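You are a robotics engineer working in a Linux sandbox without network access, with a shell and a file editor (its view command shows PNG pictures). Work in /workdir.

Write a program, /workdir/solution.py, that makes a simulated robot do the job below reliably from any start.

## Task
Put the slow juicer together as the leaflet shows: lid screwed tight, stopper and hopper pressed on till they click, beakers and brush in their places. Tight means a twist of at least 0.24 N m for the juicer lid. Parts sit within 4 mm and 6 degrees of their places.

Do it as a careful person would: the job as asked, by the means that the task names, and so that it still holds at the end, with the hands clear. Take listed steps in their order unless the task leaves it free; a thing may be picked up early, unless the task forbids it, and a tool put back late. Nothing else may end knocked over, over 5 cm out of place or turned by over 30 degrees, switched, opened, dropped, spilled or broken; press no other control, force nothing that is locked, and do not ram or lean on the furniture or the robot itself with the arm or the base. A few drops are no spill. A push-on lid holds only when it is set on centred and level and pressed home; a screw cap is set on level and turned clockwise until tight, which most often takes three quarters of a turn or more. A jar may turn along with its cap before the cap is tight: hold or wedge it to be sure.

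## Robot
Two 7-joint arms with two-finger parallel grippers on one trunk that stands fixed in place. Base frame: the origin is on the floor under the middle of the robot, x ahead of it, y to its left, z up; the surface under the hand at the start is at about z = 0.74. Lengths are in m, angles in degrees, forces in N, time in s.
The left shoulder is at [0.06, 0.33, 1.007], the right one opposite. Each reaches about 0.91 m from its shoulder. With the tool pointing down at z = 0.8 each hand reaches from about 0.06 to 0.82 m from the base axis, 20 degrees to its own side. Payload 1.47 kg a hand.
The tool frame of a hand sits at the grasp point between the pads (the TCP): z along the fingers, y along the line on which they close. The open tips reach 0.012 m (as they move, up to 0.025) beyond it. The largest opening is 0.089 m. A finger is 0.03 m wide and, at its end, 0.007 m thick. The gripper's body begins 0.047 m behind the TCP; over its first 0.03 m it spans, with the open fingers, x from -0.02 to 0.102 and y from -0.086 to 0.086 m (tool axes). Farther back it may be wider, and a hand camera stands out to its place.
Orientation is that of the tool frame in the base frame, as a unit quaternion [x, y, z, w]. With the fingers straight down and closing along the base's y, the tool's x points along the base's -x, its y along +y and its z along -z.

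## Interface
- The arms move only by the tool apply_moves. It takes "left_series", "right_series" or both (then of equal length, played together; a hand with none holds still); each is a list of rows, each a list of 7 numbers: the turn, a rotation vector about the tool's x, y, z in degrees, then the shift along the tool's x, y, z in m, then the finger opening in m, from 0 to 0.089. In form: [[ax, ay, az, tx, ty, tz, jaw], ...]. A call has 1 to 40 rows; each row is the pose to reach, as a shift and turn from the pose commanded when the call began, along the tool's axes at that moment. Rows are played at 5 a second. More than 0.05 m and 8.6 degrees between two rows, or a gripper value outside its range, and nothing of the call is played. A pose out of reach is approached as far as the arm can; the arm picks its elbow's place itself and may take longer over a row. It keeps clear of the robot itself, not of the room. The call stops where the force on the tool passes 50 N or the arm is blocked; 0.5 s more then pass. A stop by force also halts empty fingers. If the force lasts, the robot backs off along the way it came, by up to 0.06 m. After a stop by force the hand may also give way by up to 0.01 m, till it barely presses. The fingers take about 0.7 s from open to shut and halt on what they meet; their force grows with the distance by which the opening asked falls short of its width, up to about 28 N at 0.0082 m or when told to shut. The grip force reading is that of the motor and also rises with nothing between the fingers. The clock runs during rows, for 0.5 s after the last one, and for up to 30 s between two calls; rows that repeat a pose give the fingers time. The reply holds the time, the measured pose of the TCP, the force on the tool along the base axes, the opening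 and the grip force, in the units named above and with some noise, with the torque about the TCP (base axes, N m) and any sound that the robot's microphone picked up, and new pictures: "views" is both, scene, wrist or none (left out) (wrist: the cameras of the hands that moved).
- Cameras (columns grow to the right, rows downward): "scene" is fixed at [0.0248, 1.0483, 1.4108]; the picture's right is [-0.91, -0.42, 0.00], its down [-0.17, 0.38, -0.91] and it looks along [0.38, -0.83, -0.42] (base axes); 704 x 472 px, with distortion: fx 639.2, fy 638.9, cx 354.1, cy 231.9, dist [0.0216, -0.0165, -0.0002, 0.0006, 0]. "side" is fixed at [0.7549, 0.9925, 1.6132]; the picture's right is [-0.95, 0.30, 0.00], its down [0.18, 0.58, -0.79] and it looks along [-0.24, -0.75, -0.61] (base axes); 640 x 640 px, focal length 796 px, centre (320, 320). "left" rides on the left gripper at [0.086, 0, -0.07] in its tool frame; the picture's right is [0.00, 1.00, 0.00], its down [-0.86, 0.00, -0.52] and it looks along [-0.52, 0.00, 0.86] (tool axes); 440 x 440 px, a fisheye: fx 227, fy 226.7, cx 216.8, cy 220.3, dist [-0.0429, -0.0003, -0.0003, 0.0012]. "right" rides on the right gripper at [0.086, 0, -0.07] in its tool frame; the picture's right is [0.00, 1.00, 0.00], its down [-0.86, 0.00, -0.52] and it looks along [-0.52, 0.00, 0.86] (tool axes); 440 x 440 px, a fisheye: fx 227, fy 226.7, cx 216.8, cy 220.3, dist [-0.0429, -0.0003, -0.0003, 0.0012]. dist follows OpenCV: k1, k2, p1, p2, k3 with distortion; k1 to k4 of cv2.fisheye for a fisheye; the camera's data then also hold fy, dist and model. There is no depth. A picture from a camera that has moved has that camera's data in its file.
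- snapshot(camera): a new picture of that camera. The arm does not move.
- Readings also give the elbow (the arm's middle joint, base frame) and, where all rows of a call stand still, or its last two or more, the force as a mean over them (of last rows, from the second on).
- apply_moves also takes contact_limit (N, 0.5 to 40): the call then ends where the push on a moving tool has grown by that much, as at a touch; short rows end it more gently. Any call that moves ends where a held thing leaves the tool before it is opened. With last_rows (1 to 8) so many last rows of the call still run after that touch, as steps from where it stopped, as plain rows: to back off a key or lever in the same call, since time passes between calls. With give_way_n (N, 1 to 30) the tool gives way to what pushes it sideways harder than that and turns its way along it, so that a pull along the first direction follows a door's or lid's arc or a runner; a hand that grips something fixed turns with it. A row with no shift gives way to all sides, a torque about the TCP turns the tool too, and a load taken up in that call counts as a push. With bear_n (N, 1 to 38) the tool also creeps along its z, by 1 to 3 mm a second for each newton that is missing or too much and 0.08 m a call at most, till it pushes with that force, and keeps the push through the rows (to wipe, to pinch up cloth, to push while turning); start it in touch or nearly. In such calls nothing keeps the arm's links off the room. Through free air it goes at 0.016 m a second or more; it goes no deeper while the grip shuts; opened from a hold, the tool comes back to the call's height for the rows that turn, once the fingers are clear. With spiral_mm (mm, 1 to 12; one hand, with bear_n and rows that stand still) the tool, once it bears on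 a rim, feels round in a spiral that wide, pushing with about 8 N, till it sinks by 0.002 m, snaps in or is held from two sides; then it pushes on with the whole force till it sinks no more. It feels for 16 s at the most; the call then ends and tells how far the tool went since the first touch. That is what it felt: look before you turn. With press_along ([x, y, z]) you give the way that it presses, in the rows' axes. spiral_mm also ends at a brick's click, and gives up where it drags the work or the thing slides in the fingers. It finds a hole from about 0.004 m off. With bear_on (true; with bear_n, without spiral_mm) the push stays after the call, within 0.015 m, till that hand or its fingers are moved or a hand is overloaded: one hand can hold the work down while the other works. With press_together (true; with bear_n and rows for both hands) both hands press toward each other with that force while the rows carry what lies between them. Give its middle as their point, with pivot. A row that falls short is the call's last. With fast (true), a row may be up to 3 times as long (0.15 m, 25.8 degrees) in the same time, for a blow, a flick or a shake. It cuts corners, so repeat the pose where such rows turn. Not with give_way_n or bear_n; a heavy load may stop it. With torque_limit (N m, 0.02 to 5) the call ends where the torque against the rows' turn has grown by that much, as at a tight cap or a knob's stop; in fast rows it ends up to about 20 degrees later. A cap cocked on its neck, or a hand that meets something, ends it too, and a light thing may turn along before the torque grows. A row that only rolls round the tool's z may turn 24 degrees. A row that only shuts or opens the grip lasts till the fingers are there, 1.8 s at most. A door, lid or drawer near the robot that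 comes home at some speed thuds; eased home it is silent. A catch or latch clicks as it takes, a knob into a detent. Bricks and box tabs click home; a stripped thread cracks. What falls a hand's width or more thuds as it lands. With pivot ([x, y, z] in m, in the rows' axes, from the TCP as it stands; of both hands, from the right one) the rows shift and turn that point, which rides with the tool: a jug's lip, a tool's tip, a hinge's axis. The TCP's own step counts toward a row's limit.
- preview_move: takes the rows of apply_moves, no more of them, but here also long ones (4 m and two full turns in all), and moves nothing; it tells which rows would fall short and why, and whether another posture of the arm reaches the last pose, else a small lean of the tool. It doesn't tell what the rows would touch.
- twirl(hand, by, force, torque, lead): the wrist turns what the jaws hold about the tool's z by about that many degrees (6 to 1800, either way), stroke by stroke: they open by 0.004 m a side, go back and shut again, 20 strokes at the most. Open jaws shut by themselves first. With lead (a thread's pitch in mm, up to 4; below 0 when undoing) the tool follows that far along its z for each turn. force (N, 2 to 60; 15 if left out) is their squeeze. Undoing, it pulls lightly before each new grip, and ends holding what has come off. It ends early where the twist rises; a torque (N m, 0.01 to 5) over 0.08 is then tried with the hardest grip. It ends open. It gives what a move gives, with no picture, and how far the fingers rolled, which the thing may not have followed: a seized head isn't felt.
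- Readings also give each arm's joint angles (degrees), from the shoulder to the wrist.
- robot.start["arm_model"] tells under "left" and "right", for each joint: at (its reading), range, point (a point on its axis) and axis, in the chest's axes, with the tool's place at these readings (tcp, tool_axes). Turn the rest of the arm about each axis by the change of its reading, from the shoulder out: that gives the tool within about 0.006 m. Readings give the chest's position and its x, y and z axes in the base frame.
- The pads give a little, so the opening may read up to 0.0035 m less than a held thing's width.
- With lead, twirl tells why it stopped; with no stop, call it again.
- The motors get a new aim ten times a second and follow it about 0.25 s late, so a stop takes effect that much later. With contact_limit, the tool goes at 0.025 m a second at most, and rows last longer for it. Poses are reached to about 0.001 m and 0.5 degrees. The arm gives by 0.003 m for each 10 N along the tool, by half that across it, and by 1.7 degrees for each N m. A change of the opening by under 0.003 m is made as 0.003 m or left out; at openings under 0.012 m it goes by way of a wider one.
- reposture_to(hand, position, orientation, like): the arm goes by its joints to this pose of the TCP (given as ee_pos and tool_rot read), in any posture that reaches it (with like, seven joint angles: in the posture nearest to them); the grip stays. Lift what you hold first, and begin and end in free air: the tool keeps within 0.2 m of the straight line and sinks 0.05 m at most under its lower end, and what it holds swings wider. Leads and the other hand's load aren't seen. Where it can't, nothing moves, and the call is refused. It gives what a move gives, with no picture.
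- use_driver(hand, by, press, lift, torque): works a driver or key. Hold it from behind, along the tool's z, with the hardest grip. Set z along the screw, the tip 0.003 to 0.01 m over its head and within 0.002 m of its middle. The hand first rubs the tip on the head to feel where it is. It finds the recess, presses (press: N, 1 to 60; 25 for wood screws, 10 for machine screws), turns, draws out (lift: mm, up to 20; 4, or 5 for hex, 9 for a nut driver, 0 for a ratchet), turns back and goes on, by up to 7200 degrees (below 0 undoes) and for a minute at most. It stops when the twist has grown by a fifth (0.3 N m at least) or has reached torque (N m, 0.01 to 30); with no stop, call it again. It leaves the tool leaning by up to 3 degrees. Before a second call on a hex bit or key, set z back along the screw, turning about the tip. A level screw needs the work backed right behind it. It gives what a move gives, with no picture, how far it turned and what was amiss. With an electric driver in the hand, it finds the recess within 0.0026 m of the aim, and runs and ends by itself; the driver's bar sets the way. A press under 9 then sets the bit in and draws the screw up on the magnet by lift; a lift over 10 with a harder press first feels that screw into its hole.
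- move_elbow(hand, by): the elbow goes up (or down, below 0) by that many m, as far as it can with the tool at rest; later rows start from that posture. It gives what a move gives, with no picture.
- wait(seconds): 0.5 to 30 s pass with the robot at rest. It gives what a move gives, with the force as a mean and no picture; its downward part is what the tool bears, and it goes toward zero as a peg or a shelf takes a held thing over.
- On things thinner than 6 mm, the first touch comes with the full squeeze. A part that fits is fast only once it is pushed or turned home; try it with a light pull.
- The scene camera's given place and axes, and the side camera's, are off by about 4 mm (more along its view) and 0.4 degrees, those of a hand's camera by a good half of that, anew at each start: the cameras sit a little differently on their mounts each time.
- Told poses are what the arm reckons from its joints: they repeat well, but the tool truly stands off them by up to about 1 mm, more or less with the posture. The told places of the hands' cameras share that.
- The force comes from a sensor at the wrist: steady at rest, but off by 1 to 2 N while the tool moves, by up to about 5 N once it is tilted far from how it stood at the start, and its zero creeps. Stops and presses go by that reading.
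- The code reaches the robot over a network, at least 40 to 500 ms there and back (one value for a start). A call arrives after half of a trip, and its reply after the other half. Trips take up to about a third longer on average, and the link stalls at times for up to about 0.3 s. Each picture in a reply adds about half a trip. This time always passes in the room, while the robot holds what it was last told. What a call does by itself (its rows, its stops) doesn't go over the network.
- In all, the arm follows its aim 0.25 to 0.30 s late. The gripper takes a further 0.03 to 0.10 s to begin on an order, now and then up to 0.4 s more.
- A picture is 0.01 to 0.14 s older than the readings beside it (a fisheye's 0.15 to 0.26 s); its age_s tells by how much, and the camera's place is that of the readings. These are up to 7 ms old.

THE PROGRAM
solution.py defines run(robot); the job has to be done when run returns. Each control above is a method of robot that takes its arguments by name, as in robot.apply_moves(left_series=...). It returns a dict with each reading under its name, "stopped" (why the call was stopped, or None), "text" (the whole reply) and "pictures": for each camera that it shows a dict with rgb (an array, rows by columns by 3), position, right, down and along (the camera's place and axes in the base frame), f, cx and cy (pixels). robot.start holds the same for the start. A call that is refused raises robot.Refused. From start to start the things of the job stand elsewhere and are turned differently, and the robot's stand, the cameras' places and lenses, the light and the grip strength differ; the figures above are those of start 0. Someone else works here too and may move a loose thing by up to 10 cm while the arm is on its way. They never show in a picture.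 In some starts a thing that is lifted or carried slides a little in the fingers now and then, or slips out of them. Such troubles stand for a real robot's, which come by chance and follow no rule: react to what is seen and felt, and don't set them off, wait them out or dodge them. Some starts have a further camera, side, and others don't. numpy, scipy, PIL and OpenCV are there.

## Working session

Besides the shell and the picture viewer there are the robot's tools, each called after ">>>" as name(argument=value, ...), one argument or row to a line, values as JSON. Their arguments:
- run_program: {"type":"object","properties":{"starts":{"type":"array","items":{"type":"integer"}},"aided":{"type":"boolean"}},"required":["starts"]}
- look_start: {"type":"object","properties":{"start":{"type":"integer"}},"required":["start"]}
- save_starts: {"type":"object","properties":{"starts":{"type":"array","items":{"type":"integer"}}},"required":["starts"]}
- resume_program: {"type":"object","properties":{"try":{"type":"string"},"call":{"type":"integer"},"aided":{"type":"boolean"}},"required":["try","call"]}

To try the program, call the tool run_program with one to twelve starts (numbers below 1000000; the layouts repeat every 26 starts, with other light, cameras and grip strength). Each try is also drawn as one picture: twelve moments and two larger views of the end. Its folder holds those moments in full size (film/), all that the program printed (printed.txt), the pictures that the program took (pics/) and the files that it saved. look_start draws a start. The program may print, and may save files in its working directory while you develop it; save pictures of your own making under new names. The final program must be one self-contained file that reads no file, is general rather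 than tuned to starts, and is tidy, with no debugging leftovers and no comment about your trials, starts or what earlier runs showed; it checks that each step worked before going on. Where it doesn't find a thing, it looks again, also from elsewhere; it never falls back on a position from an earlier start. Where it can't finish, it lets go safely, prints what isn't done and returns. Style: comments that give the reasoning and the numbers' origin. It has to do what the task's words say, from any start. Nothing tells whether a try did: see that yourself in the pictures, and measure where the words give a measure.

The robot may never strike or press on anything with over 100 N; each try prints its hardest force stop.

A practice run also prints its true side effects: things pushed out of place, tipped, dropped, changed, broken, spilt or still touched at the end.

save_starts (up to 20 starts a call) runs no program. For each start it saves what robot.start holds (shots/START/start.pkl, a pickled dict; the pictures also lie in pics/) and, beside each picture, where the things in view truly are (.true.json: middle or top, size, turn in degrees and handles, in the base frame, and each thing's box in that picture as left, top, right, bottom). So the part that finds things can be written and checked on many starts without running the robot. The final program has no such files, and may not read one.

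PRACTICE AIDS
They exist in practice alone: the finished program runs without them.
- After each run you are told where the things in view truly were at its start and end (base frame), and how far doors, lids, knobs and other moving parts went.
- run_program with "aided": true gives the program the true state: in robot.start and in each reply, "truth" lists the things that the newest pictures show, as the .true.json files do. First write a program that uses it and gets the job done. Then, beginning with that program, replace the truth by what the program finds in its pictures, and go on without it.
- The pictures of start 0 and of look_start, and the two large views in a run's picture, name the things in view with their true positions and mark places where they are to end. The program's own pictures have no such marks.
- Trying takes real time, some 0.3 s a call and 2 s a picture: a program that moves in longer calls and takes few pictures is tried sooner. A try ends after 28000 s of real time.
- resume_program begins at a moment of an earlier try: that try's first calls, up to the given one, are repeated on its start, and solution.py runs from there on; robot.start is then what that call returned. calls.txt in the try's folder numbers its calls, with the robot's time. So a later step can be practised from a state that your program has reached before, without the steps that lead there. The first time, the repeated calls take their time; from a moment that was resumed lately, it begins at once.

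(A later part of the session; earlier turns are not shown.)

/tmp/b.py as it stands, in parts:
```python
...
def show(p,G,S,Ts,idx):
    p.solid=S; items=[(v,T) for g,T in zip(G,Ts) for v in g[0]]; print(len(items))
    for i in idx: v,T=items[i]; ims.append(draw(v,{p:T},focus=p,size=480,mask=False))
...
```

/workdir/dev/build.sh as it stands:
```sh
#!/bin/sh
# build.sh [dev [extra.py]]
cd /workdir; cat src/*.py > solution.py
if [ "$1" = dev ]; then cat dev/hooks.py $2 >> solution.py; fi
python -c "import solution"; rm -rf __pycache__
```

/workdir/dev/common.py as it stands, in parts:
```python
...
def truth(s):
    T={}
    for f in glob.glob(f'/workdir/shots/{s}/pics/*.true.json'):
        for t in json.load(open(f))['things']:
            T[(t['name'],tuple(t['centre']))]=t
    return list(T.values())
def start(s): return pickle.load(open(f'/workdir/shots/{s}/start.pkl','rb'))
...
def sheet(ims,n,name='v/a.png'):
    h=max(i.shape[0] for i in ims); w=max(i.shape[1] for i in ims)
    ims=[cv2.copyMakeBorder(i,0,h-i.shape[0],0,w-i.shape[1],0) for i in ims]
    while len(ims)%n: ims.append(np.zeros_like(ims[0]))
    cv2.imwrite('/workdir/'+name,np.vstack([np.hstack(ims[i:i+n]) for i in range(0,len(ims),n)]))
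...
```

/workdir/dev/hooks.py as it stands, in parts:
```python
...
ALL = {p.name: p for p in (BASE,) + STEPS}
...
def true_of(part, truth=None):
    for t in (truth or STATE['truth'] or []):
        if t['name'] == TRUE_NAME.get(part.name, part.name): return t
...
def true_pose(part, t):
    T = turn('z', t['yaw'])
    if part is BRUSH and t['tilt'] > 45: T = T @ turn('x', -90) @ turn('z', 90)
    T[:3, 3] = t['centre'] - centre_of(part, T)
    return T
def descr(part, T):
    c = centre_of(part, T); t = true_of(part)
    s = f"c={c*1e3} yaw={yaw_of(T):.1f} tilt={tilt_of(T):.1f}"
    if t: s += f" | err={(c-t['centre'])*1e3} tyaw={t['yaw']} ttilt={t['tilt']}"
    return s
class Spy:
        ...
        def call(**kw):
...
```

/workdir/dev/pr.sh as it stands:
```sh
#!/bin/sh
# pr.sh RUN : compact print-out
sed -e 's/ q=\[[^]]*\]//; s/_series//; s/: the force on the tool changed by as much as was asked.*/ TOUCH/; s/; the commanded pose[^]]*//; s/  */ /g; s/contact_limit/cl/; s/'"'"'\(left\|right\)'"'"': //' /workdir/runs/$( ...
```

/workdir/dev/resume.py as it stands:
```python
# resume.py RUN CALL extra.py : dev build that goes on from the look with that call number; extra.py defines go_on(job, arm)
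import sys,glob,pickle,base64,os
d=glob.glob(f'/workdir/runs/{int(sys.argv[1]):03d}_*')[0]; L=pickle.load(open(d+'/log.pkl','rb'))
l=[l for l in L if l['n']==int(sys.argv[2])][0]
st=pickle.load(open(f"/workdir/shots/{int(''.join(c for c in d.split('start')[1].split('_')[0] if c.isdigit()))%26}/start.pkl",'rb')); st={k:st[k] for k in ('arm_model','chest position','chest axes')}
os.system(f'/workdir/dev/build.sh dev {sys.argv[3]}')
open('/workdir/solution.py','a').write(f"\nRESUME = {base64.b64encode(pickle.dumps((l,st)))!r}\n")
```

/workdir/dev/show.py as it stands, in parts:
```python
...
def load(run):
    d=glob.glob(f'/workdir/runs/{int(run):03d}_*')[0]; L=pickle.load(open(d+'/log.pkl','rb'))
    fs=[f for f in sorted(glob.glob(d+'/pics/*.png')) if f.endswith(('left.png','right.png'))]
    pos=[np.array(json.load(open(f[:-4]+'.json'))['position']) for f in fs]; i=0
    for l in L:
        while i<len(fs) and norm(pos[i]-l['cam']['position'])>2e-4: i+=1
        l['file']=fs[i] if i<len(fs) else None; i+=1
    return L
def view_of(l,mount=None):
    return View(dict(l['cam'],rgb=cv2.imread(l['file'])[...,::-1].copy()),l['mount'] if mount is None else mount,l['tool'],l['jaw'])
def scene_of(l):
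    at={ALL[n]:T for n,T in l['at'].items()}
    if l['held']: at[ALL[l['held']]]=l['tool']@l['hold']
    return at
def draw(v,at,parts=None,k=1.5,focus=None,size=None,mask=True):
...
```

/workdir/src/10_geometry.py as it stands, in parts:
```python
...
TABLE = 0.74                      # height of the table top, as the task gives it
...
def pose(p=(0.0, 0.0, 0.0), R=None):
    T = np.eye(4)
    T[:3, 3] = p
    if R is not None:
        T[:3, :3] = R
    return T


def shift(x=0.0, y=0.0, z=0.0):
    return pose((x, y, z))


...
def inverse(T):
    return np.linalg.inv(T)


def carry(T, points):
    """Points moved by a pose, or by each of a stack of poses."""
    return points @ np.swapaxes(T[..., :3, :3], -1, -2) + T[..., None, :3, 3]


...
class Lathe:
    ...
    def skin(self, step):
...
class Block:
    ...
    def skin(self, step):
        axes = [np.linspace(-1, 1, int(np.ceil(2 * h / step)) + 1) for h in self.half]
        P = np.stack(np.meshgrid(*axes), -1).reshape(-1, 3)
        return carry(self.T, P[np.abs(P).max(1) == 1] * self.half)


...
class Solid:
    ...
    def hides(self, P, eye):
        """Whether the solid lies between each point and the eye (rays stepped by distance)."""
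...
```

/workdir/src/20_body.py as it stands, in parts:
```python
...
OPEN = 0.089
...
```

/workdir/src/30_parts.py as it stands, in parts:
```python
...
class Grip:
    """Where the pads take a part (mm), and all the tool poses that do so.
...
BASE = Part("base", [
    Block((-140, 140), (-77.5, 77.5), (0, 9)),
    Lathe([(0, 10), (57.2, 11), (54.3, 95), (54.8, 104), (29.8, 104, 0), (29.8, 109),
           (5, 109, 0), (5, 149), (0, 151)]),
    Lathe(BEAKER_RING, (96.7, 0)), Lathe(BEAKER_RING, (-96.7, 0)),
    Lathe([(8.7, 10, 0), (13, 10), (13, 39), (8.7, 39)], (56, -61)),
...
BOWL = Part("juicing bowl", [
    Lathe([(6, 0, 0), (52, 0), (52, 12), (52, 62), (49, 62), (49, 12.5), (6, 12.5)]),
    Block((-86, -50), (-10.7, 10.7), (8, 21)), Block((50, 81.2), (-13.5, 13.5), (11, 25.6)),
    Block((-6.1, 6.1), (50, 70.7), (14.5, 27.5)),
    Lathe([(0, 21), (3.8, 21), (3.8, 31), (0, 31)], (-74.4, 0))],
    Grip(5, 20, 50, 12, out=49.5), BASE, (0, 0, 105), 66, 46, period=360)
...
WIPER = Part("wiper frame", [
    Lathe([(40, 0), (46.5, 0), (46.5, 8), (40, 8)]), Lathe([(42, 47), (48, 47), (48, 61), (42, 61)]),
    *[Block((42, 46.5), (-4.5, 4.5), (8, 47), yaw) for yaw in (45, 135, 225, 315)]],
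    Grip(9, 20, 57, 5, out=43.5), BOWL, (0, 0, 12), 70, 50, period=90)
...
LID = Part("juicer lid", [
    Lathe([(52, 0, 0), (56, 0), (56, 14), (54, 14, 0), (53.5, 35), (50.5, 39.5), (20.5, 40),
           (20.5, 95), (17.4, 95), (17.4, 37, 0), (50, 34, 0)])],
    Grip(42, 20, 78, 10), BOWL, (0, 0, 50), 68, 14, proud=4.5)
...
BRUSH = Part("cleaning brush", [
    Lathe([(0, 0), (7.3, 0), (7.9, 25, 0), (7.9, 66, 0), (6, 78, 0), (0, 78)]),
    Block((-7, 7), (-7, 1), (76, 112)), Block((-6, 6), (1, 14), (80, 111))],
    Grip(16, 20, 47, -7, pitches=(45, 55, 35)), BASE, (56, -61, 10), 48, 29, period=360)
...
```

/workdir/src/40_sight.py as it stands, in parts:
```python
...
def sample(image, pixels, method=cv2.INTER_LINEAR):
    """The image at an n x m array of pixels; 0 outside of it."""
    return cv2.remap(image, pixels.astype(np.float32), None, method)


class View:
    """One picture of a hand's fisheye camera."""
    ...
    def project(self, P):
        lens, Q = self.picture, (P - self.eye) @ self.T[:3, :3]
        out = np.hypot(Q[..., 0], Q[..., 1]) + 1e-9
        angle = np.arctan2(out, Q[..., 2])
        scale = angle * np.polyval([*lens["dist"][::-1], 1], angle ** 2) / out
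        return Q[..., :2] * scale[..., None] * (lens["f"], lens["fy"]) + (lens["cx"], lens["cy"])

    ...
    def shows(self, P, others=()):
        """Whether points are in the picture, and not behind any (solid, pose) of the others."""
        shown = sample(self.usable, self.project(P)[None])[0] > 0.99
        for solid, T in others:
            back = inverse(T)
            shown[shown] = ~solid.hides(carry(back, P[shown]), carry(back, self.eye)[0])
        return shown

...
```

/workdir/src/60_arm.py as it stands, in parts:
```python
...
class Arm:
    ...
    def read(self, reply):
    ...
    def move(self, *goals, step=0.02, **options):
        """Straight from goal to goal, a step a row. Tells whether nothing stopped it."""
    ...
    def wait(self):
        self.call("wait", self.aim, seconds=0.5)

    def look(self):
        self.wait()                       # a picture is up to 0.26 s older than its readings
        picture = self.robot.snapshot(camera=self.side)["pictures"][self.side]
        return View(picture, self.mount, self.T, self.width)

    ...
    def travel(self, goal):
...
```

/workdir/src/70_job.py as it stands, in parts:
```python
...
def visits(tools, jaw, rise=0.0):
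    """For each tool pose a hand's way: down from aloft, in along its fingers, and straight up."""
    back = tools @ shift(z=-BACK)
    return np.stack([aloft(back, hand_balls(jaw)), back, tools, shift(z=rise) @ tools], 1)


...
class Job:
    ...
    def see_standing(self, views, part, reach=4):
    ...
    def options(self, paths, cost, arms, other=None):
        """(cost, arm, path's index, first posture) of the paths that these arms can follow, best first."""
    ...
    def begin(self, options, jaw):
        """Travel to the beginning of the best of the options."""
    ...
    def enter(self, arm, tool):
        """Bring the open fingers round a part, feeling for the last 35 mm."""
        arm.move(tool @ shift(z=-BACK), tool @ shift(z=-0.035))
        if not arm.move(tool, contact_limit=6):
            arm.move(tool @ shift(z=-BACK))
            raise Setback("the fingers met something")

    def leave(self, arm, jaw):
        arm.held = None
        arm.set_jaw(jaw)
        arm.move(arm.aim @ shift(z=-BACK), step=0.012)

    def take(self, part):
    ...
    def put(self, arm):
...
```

```bash
cd /workdir && dev/pr.sh 16 | grep -vE "^(left_|chest|right_[etj]|time)| wait " | cut -c1-210 | grep -v "^ *[~^]*$" | awk '/^ #/ && !/TOUCH|bear|twirl|heard/ && NR>24 {next} {print}'
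```

```text
 #182 t=260.1 apply r p=[ 554.4 -123.1 956.5] F=[0.4, -0.3, 0.0] M=[0.05, 0.05, 0.03] w=45.1 {1} 
 #183 t=263.7 repos l p=[ 300.3 330. 1046.4] F=[-0.2, -0.4, 0.0] M=[0.07, -0.03, 0.01] w=0.0 {} 
 #184 t=266.4 repos r p=[ 381.8 -281.4 889.7] F=[-0.4, -0.3, 0.2] M=[0.04, -0.06, 0.0] w=45.1 {} 
 stand wiper frame s=0.83 n=560 c=[ 382.4 -281.3 770.5] yaw=-125.5 tilt=0.0 | err=[-0.6 0.7 0.5] tyaw=-125.0 ttilt=0 0.1s
 #187 t=272.0 apply r p=[ 381.8 -280.6 799.6] F=[-0.3, -0.5, 0.1] M=[0.09, -0.04, 0.01] w=45.1 {5, 'cl': 5} 
 #188 t=277.7 apply r p=[ 382.4 -280.8 800.9] F=[0.2, -0.4, 2.5] M=[0.05, -0.02, 0.0] w=90.6 {1} 
right_wrist_force: [-0.1, -0.3, 2.5]
right_mean force: [0.03, -0.48, 2.52]
right_width: 0.0906
right_gripper_force: 0.0
 #190 t=280.4 apply r p=[ 382.1 -281.2 890.4] F=[-0.5, 0.0, -0.2] M=[0.01, -0.06, 0.01] w=88.9 {5} 
{'wiper frame', 'centre': [0.383, -0.279, 0.77], 'yaw': -126.0, 'tilt': 0}
 #193 t=285.4 apply r p=[ 382.3 -281.1 890.3] F=[0.1, -0.2, -0.1] M=[0.05, 0.01, 0.0] w=88.9 {15} 
{'wiper frame', 'centre': [0.383, -0.279, 0.77], 'yaw': -126.0, 'tilt': 0}
 #196 t=290.8 apply r p=[ 382.5 -281.6 813.2] F=[-0.3, -0.3, 1.6] M=[0.0, -0.04, -0.01] w=88.9 {5, 'cl': 4} ["stopped in row 5 (right hand) TOUCH
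 #197 t=292.1 apply r p=[ 383. -280.7 815.1] F=[-1.0, 1.2, 4.4] M=[0.07, 0.0, 0.0] w=46.9 {1} 
 #198 t=293.5 apply r p=[ 382. -280.9 890.3] F=[0.2, -0.5, 0.0] M=[0.09, 0.02, 0.0] w=44.8 {4} 
{'wiper frame', 'centre': [0.413, -0.298, 0.77], 'yaw': -126.0, 'tilt': 0}
PLAN auger cost=3.0 right lean=15 0.8s
 #201 t=297.0 apply r p=[ 381.9 -280.9 889.7] F=[0.5, -0.3, -0.1] M=[0.06, 0.07, 0.01] w=41.6 {1} 
 #202 t=299.8 repos r p=[721. -63.8 881.8] F=[0.1, -0.6, 0.1] M=[0.09, 0.01, 0.01] w=41.6 {} 
 stand auger s=0.60 n=171 c=[722.8 -48.5 782. ] yaw=77.9 tilt=0.0 | err=[-0.2 -0.5 0. ] tyaw=81.0 ttilt=0 0.1s
 #205 t=302.3 apply r p=[721. -62.4 868.2] F=[-0.1, -0.2, 0.1] M=[0.03, -0.01, 0.0] w=41.6 {2} 
 #206 t=304.4 apply r p=[722.9 -53.7 834.8] F=[0.0, -0.5, 0.3] M=[0.06, 0.0, 0.01] w=41.6 {2, 'cl': 6} 
 held auger s=0.65 n=165 c=[722. -48.9 802.1] yaw=77.5 tilt=0.9 | err=[-1. -0.9 1.1] tyaw=81.0 ttilt=0
[[ 25. 50. -13. 49. 24. 75. 114.]
 [ 46. 25. -16. 51. -7. 113. -60.]
 [ 42. 38. -14. 51. -5. 100. -59.]]
REFUSED reposture_to it found no way there; nothing moved {'hand': 'right', 'position': [0.509, -0.07, 1.164], 'orientation': [0.71, 0.691, -0.099, 0.096], 'like': [45.781, 25.245, -15.514, 50.825, -7.298, 113.
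REFUSED reposture_to it found no way there; nothing moved {'hand': 'right', 'position': [0.615, -0.036, 1.055], 'orientation': [1.0, -0.025, -0.007, 0.007], 'like': [35.29, 37.822, -14.457, 49.712, 8.451, 94.33
 held auger s=0.59 n=165 c=[581.3 -39.4 991.3] yaw=-92.1 tilt=0.9 | err=[0.3 1.6 0.3] tyaw=-89.0 ttilt=1
 stand base s=0.77 n=305 c=[579.3 -38.7 814.5] yaw=-92.1 tilt=0.0 | err=[ 0.3 0.3 -0.5] tyaw=-92.0 ttilt=0 0.0s
 short -2.8313820244020294
 FITTED auger s=0.61 n=177 c=[580.7 -38.5 900.9] yaw=-92.5 tilt=0.2 | err=[0.7 3.5 0.9] tyaw=-89.0 ttilt=0
PLAN juicer lid cost=0.8 right lean=0 0.8s
[[ 43. 36. -12. 62. -6. 91. -55.]
 [ 12. 36. -14. 62. 9. 82. -59.]
 [ 10. 49. -13. 60. 10. 72. -59.]]
 stand juicer lid s=0.68 n=444 c=[ 738.3 -292.9 787.5] yaw=-92.0 tilt=0.0 | err=[0.3 0.1 0.5] tyaw=-92.0 ttilt=0 0.0s
 held juicer lid s=0.70 n=446 c=[ 737.2 -293.6 807.1] yaw=-92.0 tilt=0.6 | err=[ 0.2 -0.6 0.1] tyaw=-92.0 ttilt=0
[[ 9. 49. -12. 49. 9. 83. -58.]
 [ 44. 19. -20. 69. 6. 93. -62.]
 [ 42. 27. -19. 66. 8. 88. -63.]]
 held juicer lid s=0.72 n=446 c=[ 581.1 -40.7 1016.3] yaw=-62.4 tilt=0.1 | err=[ 0.1 0.3 -0.7] tyaw=-62.0 ttilt=1
 stand juicing bowl s=0.74 n=143 c=[590.8 -36.7 876. ] yaw=-91.1 tilt=0.0 | err=[0.8 1.3 0. ] tyaw=-92.0 ttilt=0 0.0s
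 #246 t=361.1 apply r p=[580.7 -37.6 991.6] F=[0.2, -1.4, -0.1] M=[0.07, 0.1, 0.0] w=42.0 {13, 'cl': 4} ["stopped in row 11 (right hand) TOUCH
 short -0.2524304065521475
 FITTED juicer lid s=0.67 n=443 c=[581. -38.3 946.9] yaw=-61.1 tilt=0.5 | err=[ 0. -0.3 -0.1] tyaw=-61.0 ttilt=0
[[ 42. 27. -18. 71. 7. 84. -64.]
 [ 44. 26. -20. 72. 9. 83. -65.]]
 stand juicer lid s=0.66 n=444 c=[580.6 -37.7 947. ] yaw=-61.1 tilt=0.0 | err=[-0.4 0.3 0. ] tyaw=-61.0 ttilt=0 0.0s
 #257 t=388.2 twirl r p=[579.5 -37.1 989.6] F=[0.0, -0.1, 0.4] M=[0.02, 0.01, 0.0] w=63.3 {'by': 900, 'force': 15, 'torque': 0.35, 'lead': 3} ['fingers rolled: 169.0', 'strokes: 3', 'stopped: the twist at the w
right_wrist_force: [0.0, -0.1, 0.4]
right_mean force: [0.25, -0.35, 0.18]
right_width: 0.0633
right_gripper_force: 0.0
fingers rolled: 169.0
strokes: 3
stopped: the twist at the wrist rose to the torque asked for
 FITTED juicer lid s=0.74 n=438 c=[579.7 -38.3 944.7] yaw=-61.1 tilt=0.2 | err=[-0.3 0.7 -0.3] tyaw=125.0 ttilt=0
PLAN juicer hopper cost=0.4 left lean=35 1.4s
[[ 50. 27. -29. 73. 12. 83. 60.]
 [-10. -49. 7. 142. 5. 86. -6.]]
[[ -9. -48. 6. 142. 4. 86. -6.]
 [ 6. 44. -14. 74. 50. 65. -12.]]
 stand juicer hopper s=0.82 n=220 c=[760.9 183.4 761. ] yaw=90.0 tilt=0.0 | err=[ 0.9 -1.6 0. ] tyaw=90.0 ttilt=0 0.0s
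 stand juicer hopper s=0.80 n=271 c=[760.6 182.9 761. ] yaw=90.0 tilt=0.0 | err=[ 0.6 -2.1 0. ] tyaw=90.0 ttilt=0 0.0s
 held juicer hopper s=0.77 n=238 c=[761.1 182.9 783.1] yaw=90.0 tilt=0.9 | err=[ 1.1 -1.1 1.1] tyaw=90.0 ttilt=1
[[ 6. 43. -11. 72. 47. 65. -7.]
 [ 33. 19. -21. 77. 43. 88. -6.]
 [ 32. 27. -20. 73. 45. 85. -8.]]
 held juicer hopper s=0.74 n=239 c=[ 582.2 -38.7 1030.6] yaw=58.8 tilt=1.4 | err=[2.2 0.3 3.6] tyaw=59.0 ttilt=1
 stand juicer lid s=0.64 n=343 c=[579.5 -41. 942.5] yaw=-61.1 tilt=0.0 | err=[-0.5 -2. -2.5] tyaw=125.0 ttilt=0 0.0s
 #284 t=422.9 apply l p=[ 591.7 9.3 1045.9] F=[1.5, 2.7, 0.8] M=[-0.16, 0.06, -0.01] w=3.2 {13, 'cl': 4} ["stopped in row 4 (left hand) TOUCH
 short 16.259162744580944
 #286 t=442.3 apply l p=[ 589. 12.3 1033.8] F=[4.8, 3.1, 7.3] M=[-0.33, -0.08, 0.19] w=3.2 {5, 'bear_n': 8, 'spiral_mm': 3} ['the left tool went since the first touch: [-0.0029, 0.0025, -0.0002]']
 FITTED juicer hopper s=0.80 n=273 c=[ 579.1 -40.2 1001.6] yaw=59.3 tilt=0.5 | err=[ 1.1 -0.2 1.6] tyaw=62.0 ttilt=0
[[ 26. 25. -15. 76. 44. 85. -11.]
 [-10. -49. 7. 142. 5. 86. -6.]]
[[-10. -49. 6. 142. 5. 86. -6.]
 [ 42. 27. -19. 63. 8. 91. -4.]]
 FITTED juicer hopper s=0.82 n=279 c=[ 578.1 -39.1 1001.1] yaw=59.3 tilt=0.5 | err=[0.1 0.9 1.1] tyaw=62.0 ttilt=0
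 #297 t=458.9 apply r p=[ 578.1 -38.1 1036.8] F=[0.0, -0.4, 0.9] M=[0.03, 0.02, 0.02] w=80.5 {11, 'cl': 3} ["stopped in row 9 (right hand) TOUCH
 #298 t=461.0 apply r p=[ 578.9 -38.1 1037.4] F=[-0.4, -0.3, 11.7] M=[-0.03, 0.07, 0.02] w=77.7 {5, 'bear_n': 12} 
 #299 t=463.2 apply r p=[ 579.2 -37.6 1036.4] F=[-2.9, -2.3, 20.1] M=[-0.02, 0.16, 0.0] w=78.8 {5, 'bear_n': 20} 
 #300 t=465.4 apply r p=[ 578.9 -37.2 1033.9] F=[-3.7, -2.1, 29.6] M=[-0.25, 0.21, 0.03] w=81.5 {5, 'bear_n': 29} ['heard: snap']
 FITTED juicer hopper s=0.84 n=318 c=[578.7 -39.7 999.7] yaw=59.3 tilt=0.3 | err=[0.7 0.3 0.7] tyaw=62.0 ttilt=0
PLAN food pusher cost=2.4 right lean=30 0.6s
[[ 40. 26. -16. 70. 7. 86. -4.]
 [ 42. 18. -16. 73. 5. 90. -3.]
 [ 39. 15. -41. 120. -23. 59. -61.]]
 stand food pusher s=0.69 n=171 c=[ 506.4 -455.6 788. ] yaw=-152.0 tilt=0.0 | err=[ 0.4 -0.6 0. ] tyaw=-152.0 ttilt=0 0.0s
 held food pusher s=0.70 n=196 c=[ 506.6 -455.3 808.6] yaw=-152.1 tilt=0.2 | err=[-0.4 -0.3 0.6] tyaw=-152.0 ttilt=0
[[ 35. 6. -38. 116. -27. 70. -64.]
 [ 70. 8. -32. 80. -24. 82. -109.]
 [ 67. 15. -32. 80. -20. 75. -110.]]
 held food pusher s=0.75 n=192 c=[ 578.7 -37.5 1084.7] yaw=-75.9 tilt=0.6 | err=[0.7 0.5 0.7] tyaw=-75.0 ttilt=0
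 stand juicer hopper s=0.74 n=231 c=[579.3 -39.4 997. ] yaw=59.3 tilt=0.0 | err=[ 1.3 0.6 -2. ] tyaw=62.0 ttilt=0 0.0s
 #323 t=500.1 apply r p=[ 574.1 -36.9 1050. ] F=[0.0, -1.2, 0.2] M=[0.13, -0.02, 0.08] w=28.3 {28, 'cl': 4} ["stopped in row 27 (right hand) TOUCH
 short 2.757269578311572
 FITTED food pusher s=0.51 n=105 c=[578.9 -38.1 999. ] yaw=-76.0 tilt=1.5 | err=[-0.1 0.9 1. ] tyaw=-75.0 ttilt=0
PLAN cleaning brush cost=2.6 left lean=45 0.3s
[[ 64. 12. -25. 91. -25. 69. -102.]
 [ -8. -41. 16. 137. 11. 83. 3.]
 [ -10. -49. 7. 142. 5. 86. -6.]]
[[ -10. -48. 6. 142. 5. 86. -6.]
 [ -40. -10. 68. 145. 90. 38. -119.]]
 stand cleaning brush s=0.67 n=129 c=[445.1 10.3 748. ] yaw=107.7 tilt=90.0 | err=[ 0.1 -1.7 0. ] tyaw=20.0 ttilt=90 0.1s
 stand cleaning brush s=0.74 n=191 c=[445.4 11. 748. ] yaw=106.9 tilt=90.0 | err=[ 0.4 -1. 0. ] tyaw=20.0 ttilt=90 0.0s
 held cleaning brush s=0.71 n=169 c=[444.6 11. 766.6] yaw=108.6 tilt=92.4 | err=[-0.4 -1. -1.4] tyaw=17.0 ttilt=90
[[ -25. -0. 58. 141. 86. 27. -116.]
 [ 84. 6. -32. 112. -51. 42. -97.]
 [ 83. 17. -34. 118. -61. 29. -80.]]
 held cleaning brush s=0.62 n=180 c=[517.6 -89.1 858.1] yaw=-1.6 tilt=1.3 | err=[2.6 0.9 1.1] tyaw=-3.0 ttilt=3
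 stand base s=0.63 n=561 c=[582.6 -39.9 814.5] yaw=-92.5 tilt=0.0 | err=[ 3.6 -0.9 -0.5] tyaw=-92.0 ttilt=0 0.0s
 #353 t=540.0 apply l p=[492.9 -92.6 845.2] F=[0.6, 0.1, -2.6] M=[-0.01, -0.21, 0.0] w=16.1 {21, 'cl': 4} ["stopped in row 6 (left hand) TOUCH
 short 29.68447484736114
 #355 t=560.0 apply l p=[495.2 -92.4 818.1] F=[-5.1, 2.7, 8.0] M=[0.01, -0.37, 0.04] w=16.1 {5, 'bear_n': 8, 'spiral_mm': 3} ['the left tool went since the first touch: [0.001, 0.0004, -0.0014]']
 FITTED cleaning brush s=0.72 n=137 c=[524.4 -89.3 809.3] yaw=-5.7 tilt=2.1 | err=[ 7.4 -0.3 1.3] tyaw=1.0 ttilt=0
cpu 7.529833375
```

```bash
cd /workdir && cat > /tmp/r.py <<'E'
exec(open('/workdir/dev/show.py').read())
A=load(15); B=load(16); ims=[]
print([ (i,l['n'],l['held']) for i,l in enumerate(B)])
print(true_of(LID,B[10]['truth']),true_of(LID,B[-1]['truth']))
for l,p in ((A[1],WIPER),(A[2],WIPER)): ims.append(draw(view_of(l),scene_of(l),parts=[p],focus=p,size=450,mask=False))
for i in (17,-2,-1): l=B[i]; ims.append(draw(view_of(l),scene_of(l),k=1.6,size=450,mask=False))
sheet(ims,3)
E
python /tmp/r.py
```

```text
[(0, 186, None), (1, 192, None), (2, 195, None), (3, 200, None), (4, 204, None), (5, 211, 'auger'), (6, 218, 'auger'), (7, 226, None), (8, 231, None), (9, 238, 'juicer lid'), (10, 243, 'juicer lid'), (11, 251, None), (12, 254, None), (13, 261, None), (14, 266, None), (15, 269, None), (16, 276, 'juicer hopper'), (17, 281, 'juicer hopper'), (18, 290, None), (19, 295, None), (20, 303, None), (21, 308, None), (22, 315, 'food pusher'), (23, 320, 'food pusher'), (24, 328, None), (25, 334, None), (26, 337, None), (27, 344, 'cleaning brush'), (28, 350, 'cleaning brush'), (29, 359, None)]
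{'name': 'juicer lid', 'centre': [0.581, -0.041, 1.017], 'size': [0.112, 0.112, 0.095], 'yaw': -62.0, 'tilt': 1, 'foot_top_z': [0.968, 1.065]} {'name': 'juicer lid', 'centre': [0.578, -0.04, 0.945], 'size': [0.112, 0.112, 0.095], 'yaw': 126.0, 'tilt': 0, 'foot_top_z': [0.897, 0.992]}
```

View /workdir/v/a.png

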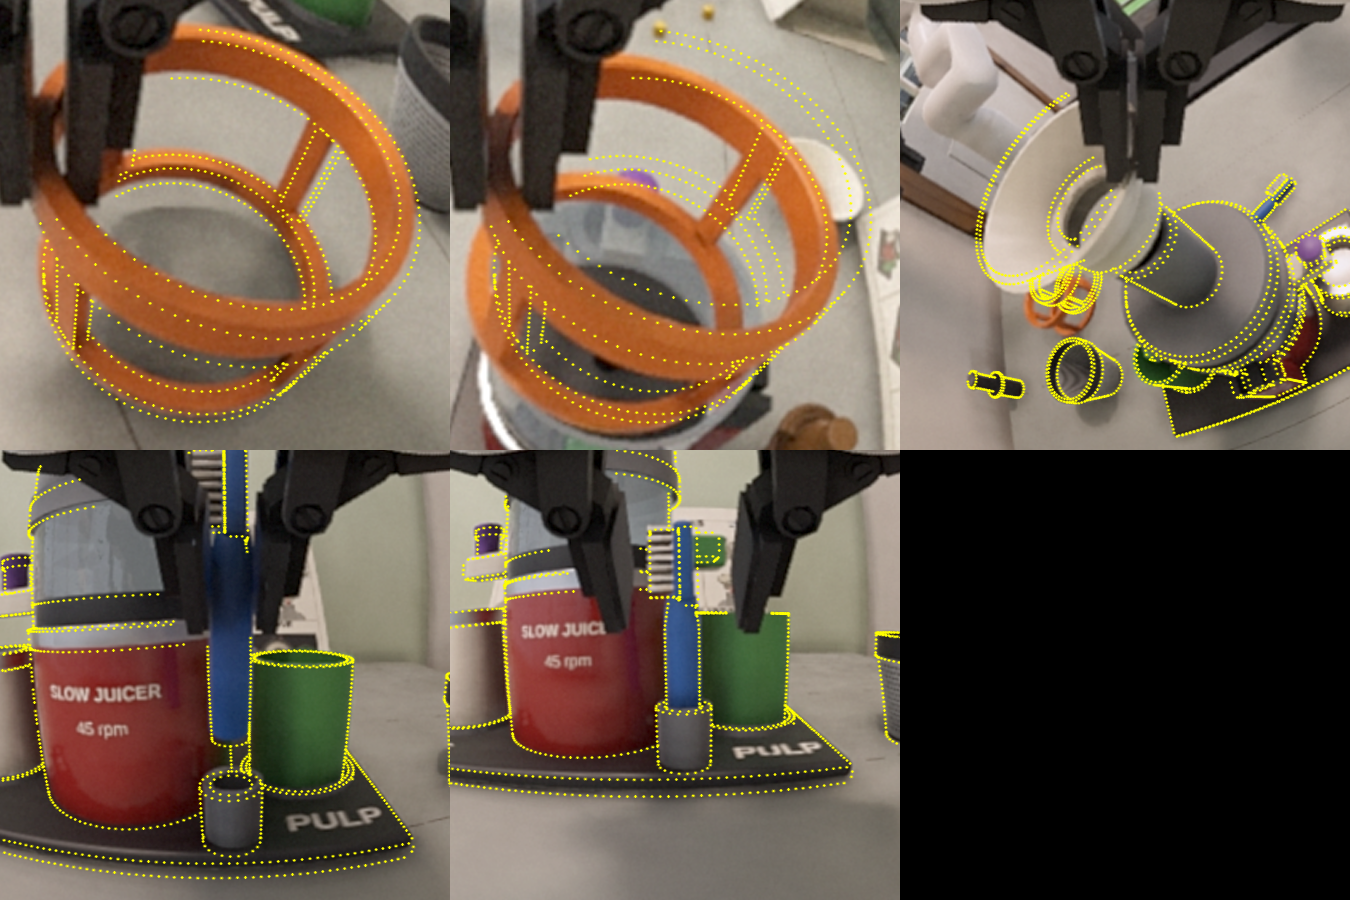

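```bash
cd /workdir && cat > /tmp/x.py <<'E'
def go_on(job, arm):
    for h, bite in ((57, 5), (54, 9), (54, 18), (57, 5), (54, 9), (54, 18)):
        WIPER.grip = Grip(8, 20, h, bite, out=44)
        T0 = job.world.at[WIPER]
        try:
            arm = job.take(WIPER); q = arm.q; arm.look(); print('UP', h, bite, true_of(WIPER)['tilt'], arm.width)
            arm.travel(q + np.radians([30, -10, 0, 0, 0, 0, -60 * np.sign(q[6])])); arm.travel(q); arm.look()
            print('SWUNG', true_of(WIPER)['tilt'], descr(WIPER, arm.T @ arm.hold))
            arm.move(shift(z=-0.10) @ arm.aim); arm.move(shift(z=-0.025) @ arm.aim, step=0.003, contact_limit=3); job.leave(arm, WIPER.grip.open)
        except Setback as e:
            print('SETBACK', e); arm = job.right; arm.wait(); arm.wait()
        arm.look(); t = true_of(WIPER); print(t['centre'], t['tilt'])
        job.world.at[WIPER] = true_pose(WIPER, t)
        if t['tilt'] > 5: break
    job.put(job.take(LID))
    grips = LID.grip.tools[0]; paths = visits(job.world.at[LID] @ grips, LID.grip.open)
    arm, k = job.begin(job.options(paths, np.zeros(len(paths)), job.arms), LID.grip.open)
    job.see_standing([arm.look()], LID, 2); job.enter(arm, job.world.at[LID] @ grips[k])
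    for kw in (dict(by=60, force=15, torque=0.35), dict(by=60, force=15, torque=0.35), dict(by=900, force=15, torque=0.3), dict(by=90, force=15, torque=0.4), dict(by=90, force=15, torque=0.6), dict(by=-40, force=28)):
        arm.call("twirl", None, hand=arm.side, lead=4, **kw); print('TW', kw, arm.text.split('\n')[-3:]); arm.look(); print('LID', true_of(LID)['centre'], true_of(LID)['yaw'], true_of(LID)['tilt'], true_of(BASE)['yaw'], true_of(BOWL)['yaw'])
E
python dev/resume.py 14 180 /tmp/x.py
```

```text
(no output)
```

>>> resume_program(
  try="014_start0",
  call=180,
  aided=true,
)

```text
start 0: the program ran to its end; ended at 478 s after 113 calls; force stops 0; side effects: none; picture: runs/017_start0/film.png
truly, at the start (base frame, m): juicer base middle [0.579, -0.039, 0.815], turned -92.0 degrees; juice beaker middle [0.469, 0.188, 0.775], turned -171.0 degrees; pulp beaker middle [0.348, 0.05, 0.775], turned 163.0 degrees; foam sieve middle [0.368, 0.189, 0.753], turned -131.0 degrees; juicing bowl middle [0.626, 0.273, 0.771], turned 99.0 degrees; wiper frame middle [0.383, -0.282, 0.77], turned -125.0 degrees; strainer cone middle [0.543, -0.264, 0.775], turned -95.0 degrees; auger middle [0.723, -0.048, 0.782], turned 81.0 degrees; food pusher middle [0.506, -0.455, 0.788], turned -152.0 degrees; cleaning brush middle [0.445, 0.012, 0.748], turned 20.0 degrees; spout stopper middle [0.763, 0.274, 0.751], turned 85.0 degrees; juicer lid middle [0.738, -0.293, 0.787], turned -92.0 degrees; juicer hopper middle [0.76, 0.185, 0.761], turned 90.0 degrees; feeder flower middle [0.485, 0.415, 0.746], turned -44.0 degrees; bee guard middle [0.555, 0.415, 0.748], turned 90.0 degrees; feeder flower middle [0.485, 0.485, 0.746], turned -67.0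 degrees
truly, at the end (base frame, m): juicer base middle [0.579, -0.039, 0.815], turned -92.0 degrees; juice beaker middle [0.583, 0.055, 0.787], turned 163.0 degrees; pulp beaker middle [0.576, -0.135, 0.787], turned 133.0 degrees; foam sieve middle [0.584, 0.055, 0.817], turned -153.0 degrees; juicing bowl middle [0.589, -0.037, 0.876], turned -94.0 degrees; wiper frame middle [0.38, -0.28, 0.77], turned -122.0 degrees; strainer cone middle [0.543, -0.264, 0.775], turned -95.0 degrees; auger middle [0.723, -0.048, 0.782], turned 81.0 degrees; food pusher middle [0.506, -0.455, 0.788], turned -152.0 degrees; cleaning brush middle [0.445, 0.012, 0.748], turned 20.0 degrees; spout stopper middle [0.585, 0.036, 0.878], turned 102.0 degrees; juicer lid middle [0.58, -0.038, 0.945], turned 125.0 degrees; juicer hopper middle [0.76, 0.185, 0.761], turned 90.0 degrees; feeder flower middle [0.485, 0.415, 0.746], turned -44.0 degrees; juicer leaflet middle [0.914, -0.03, 0.873], turned -90.0 degrees; feeder flower middle [0.485, 0.485, 0.746], turned -67.0 degrees
```

```bash
cd /workdir && dev/pr.sh 17 | grep -E "^(UP|SWUNG|SETBACK|TW|LID|\[|REF|<run)|left the tool|heard" | cut -c1-260
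```

```text
UP 57 5 0 0.008
SWUNG 2 c=[ 381. -279.5 889.6] yaw=-124.1 tilt=0.4 | err=[-0. 1.5 5.6] tyaw=-122.0 ttilt=2
[0.381, -0.282, 0.77] 0
SETBACK no hand can get at it
[0.381, -0.282, 0.77] 0
SETBACK no hand can get at it
[0.381, -0.282, 0.77] 0
UP 57 5 0 0.008
SWUNG 0 c=[ 380. -278.9 889.2] yaw=-122.7 tilt=0.4 | err=[0. 1.1 0.2] tyaw=-122.0 ttilt=0
[0.38, -0.28, 0.77] 0
SETBACK no hand can get at it
[0.38, -0.28, 0.77] 0
SETBACK no hand can get at it
[0.38, -0.28, 0.77] 0
TW {'by': 60, 'force': 15, 'torque': 0.35} ['chest axes: [[1.0, 0.0, 0.0], [0.0, 1.0, 0.0], [0.0, 0.0, 1.0]]', 'fingers rolled: 60.0', 'strokes: 2']
LID [0.58, -0.039, 0.946] -123.0 0 -92.0 -93.0
TW {'by': 60, 'force': 15, 'torque': 0.35} ['chest axes: [[1.0, 0.0, 0.0], [0.0, 1.0, 0.0], [0.0, 0.0, 1.0]]', 'fingers rolled: 60.0', 'strokes: 2']
LID [0.581, -0.039, 0.945] 177.0 0 -92.0 -94.0
TW {'by': 900, 'force': 15, 'torque': 0.3} ['fingers rolled: 43.0', 'strokes: 3', 'stopped: the twist at the wrist rose to the torque asked for']
LID [0.58, -0.039, 0.944] 117.0 0 -92.0 -91.0
TW {'by': 90, 'force': 15, 'torque': 0.4} ['fingers rolled: 7.0', 'strokes: 2', 'stopped: the twist at the wrist rose to the torque asked for']
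LID [0.58, -0.04, 0.944] 118.0 0 -92.0 -91.0
TW {'by': 90, 'force': 15, 'torque': 0.6} ['fingers rolled: 10.0', 'strokes: 2', 'stopped: the twist at the wrist rose to the torque asked for']
LID [0.58, -0.039, 0.944] 117.0 0 -92.0 -91.0
TW {'by': -40, 'force': 28} ['fingers rolled: -15.0', 'strokes: 2', 'stopped: it turns too hard, or the strokes slip, at about 0.47 N m']
LID [0.58, -0.038, 0.945] 125.0 0 -92.0 -94.0
```

```bash
cd /workdir
cat > dev/col.py <<'E'
exec(open('/workdir/dev/show.py').read())
def start_scene(n):
    st=start(n); tr=truth(n); at={}
    for p in ALL.values():
        t=true_of(p,tr)
        if t:
            at[p]=T=true_pose(p,t)
            if p is not BRUSH: T[2,3]=TABLE
    vs=[View(st['pictures'][s],np.zeros(6),pose(st[s+'_ee_pos'],Rotation.from_quat(st[s+'_tool_rot']).as_matrix()),OPEN) for s in ('left','right')]
    return vs,at
E
cat > /tmp/r.py <<'E'
exec(open('/workdir/dev/col.py').read())
np.set_printoptions(precision=2)
C={p:[] for p in ALL.values()}; tabs=[]; ims=[]
for n in range(26):
    vs,at=start_scene(n)
    if n%2==0 and n<24: ims.append(cv2.resize(vs[0].picture['rgb'][::-1,::-1,::-1],(300,300),interpolation=cv2.INTER_AREA))
    for v in vs:
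        G=np.array([[x,y,TABLE] for x in np.arange(.25,.8,.02) for y in np.arange(-.45,.45,.02)]); G=G[v.shows(G)]
        tab=np.median(sample(v.image,v.project(G)[None])[0],0); tabs.append(tab)
        for p,T in at.items():
            P=p.solid.skin(0.006); P=P[~p.solid.hides(P,carry(inverse(T),v.eye)[0])]; P=carry(T,P); P=P[v.shows(P,[(o.solid,U) for o,U in at.items() if o is not p])]
            if len(P)>15:
                c=np.log((sample(v.image,v.project(P)[None])[0]+8)/(tab+8)); C[p].append(np.median(np.c_[c.mean(1),c[:,0]-c[:,1],c[:,2]-c[:,1]],0))
tabs=np.array(tabs); print(tabs.min(0),tabs.max(0),np.log(tabs/tabs[:,1:2]).std(0))
for p,c in C.items(): c=np.array(c); print(f'{p.name:15}',len(c),np.median(c,0),c.std(0),np.percentile(c[:,0],[3,97]))
sheet(ims,4)
E
python /tmp/r.py
```

```text
[94.33 91.06 83.19] [177.95 169.55 164.99] [0.05 0.   0.04]
base            52 [-1.01  0.02  0.  ] [0.06 0.01 0.01] [-1.1  -0.89]
juice beaker    52 [ 0.02  0.03 -0.03] [0.1  0.01 0.02] [-0.15  0.21]
pulp beaker     51 [-0.63 -0.52 -0.52] [0.1  0.07 0.07] [-0.82 -0.46]
foam sieve      51 [-0.13  0.    0.01] [0.1  0.02 0.02] [-0.28  0.1 ]
juicing bowl    52 [-0.25 -0.06  0.03] [0.1  0.01 0.01] [-0.39 -0.08]
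spout stopper   43 [-0.28  0.16  0.32] [0.15 0.05 0.08] [-0.64 -0.14]
wiper frame     52 [-0.42  0.53 -0.42] [0.12 0.08 0.1 ] [-0.66 -0.24]
strainer cone   52 [-0.73 -0.    0.02] [0.14 0.01 0.01] [-0.96 -0.51]
auger           38 [-0.77  0.28 -0.27] [0.11 0.05 0.05] [-0.93 -0.59]
juicer lid      52 [-0.56 -0.    0.04] [0.13 0.01 0.01] [-0.83 -0.36]
juicer hopper   47 [ 0.15  0.02 -0.02] [0.11 0.01 0.01] [-0.05  0.26]
food pusher     48 [-1.05  0.   -0.01] [0.13 0.02 0.01] [-1.27 -0.85]
cleaning brush  52 [-0.17 -0.13  0.26] [0.08 0.05 0.06] [-0.36 -0.05]
```

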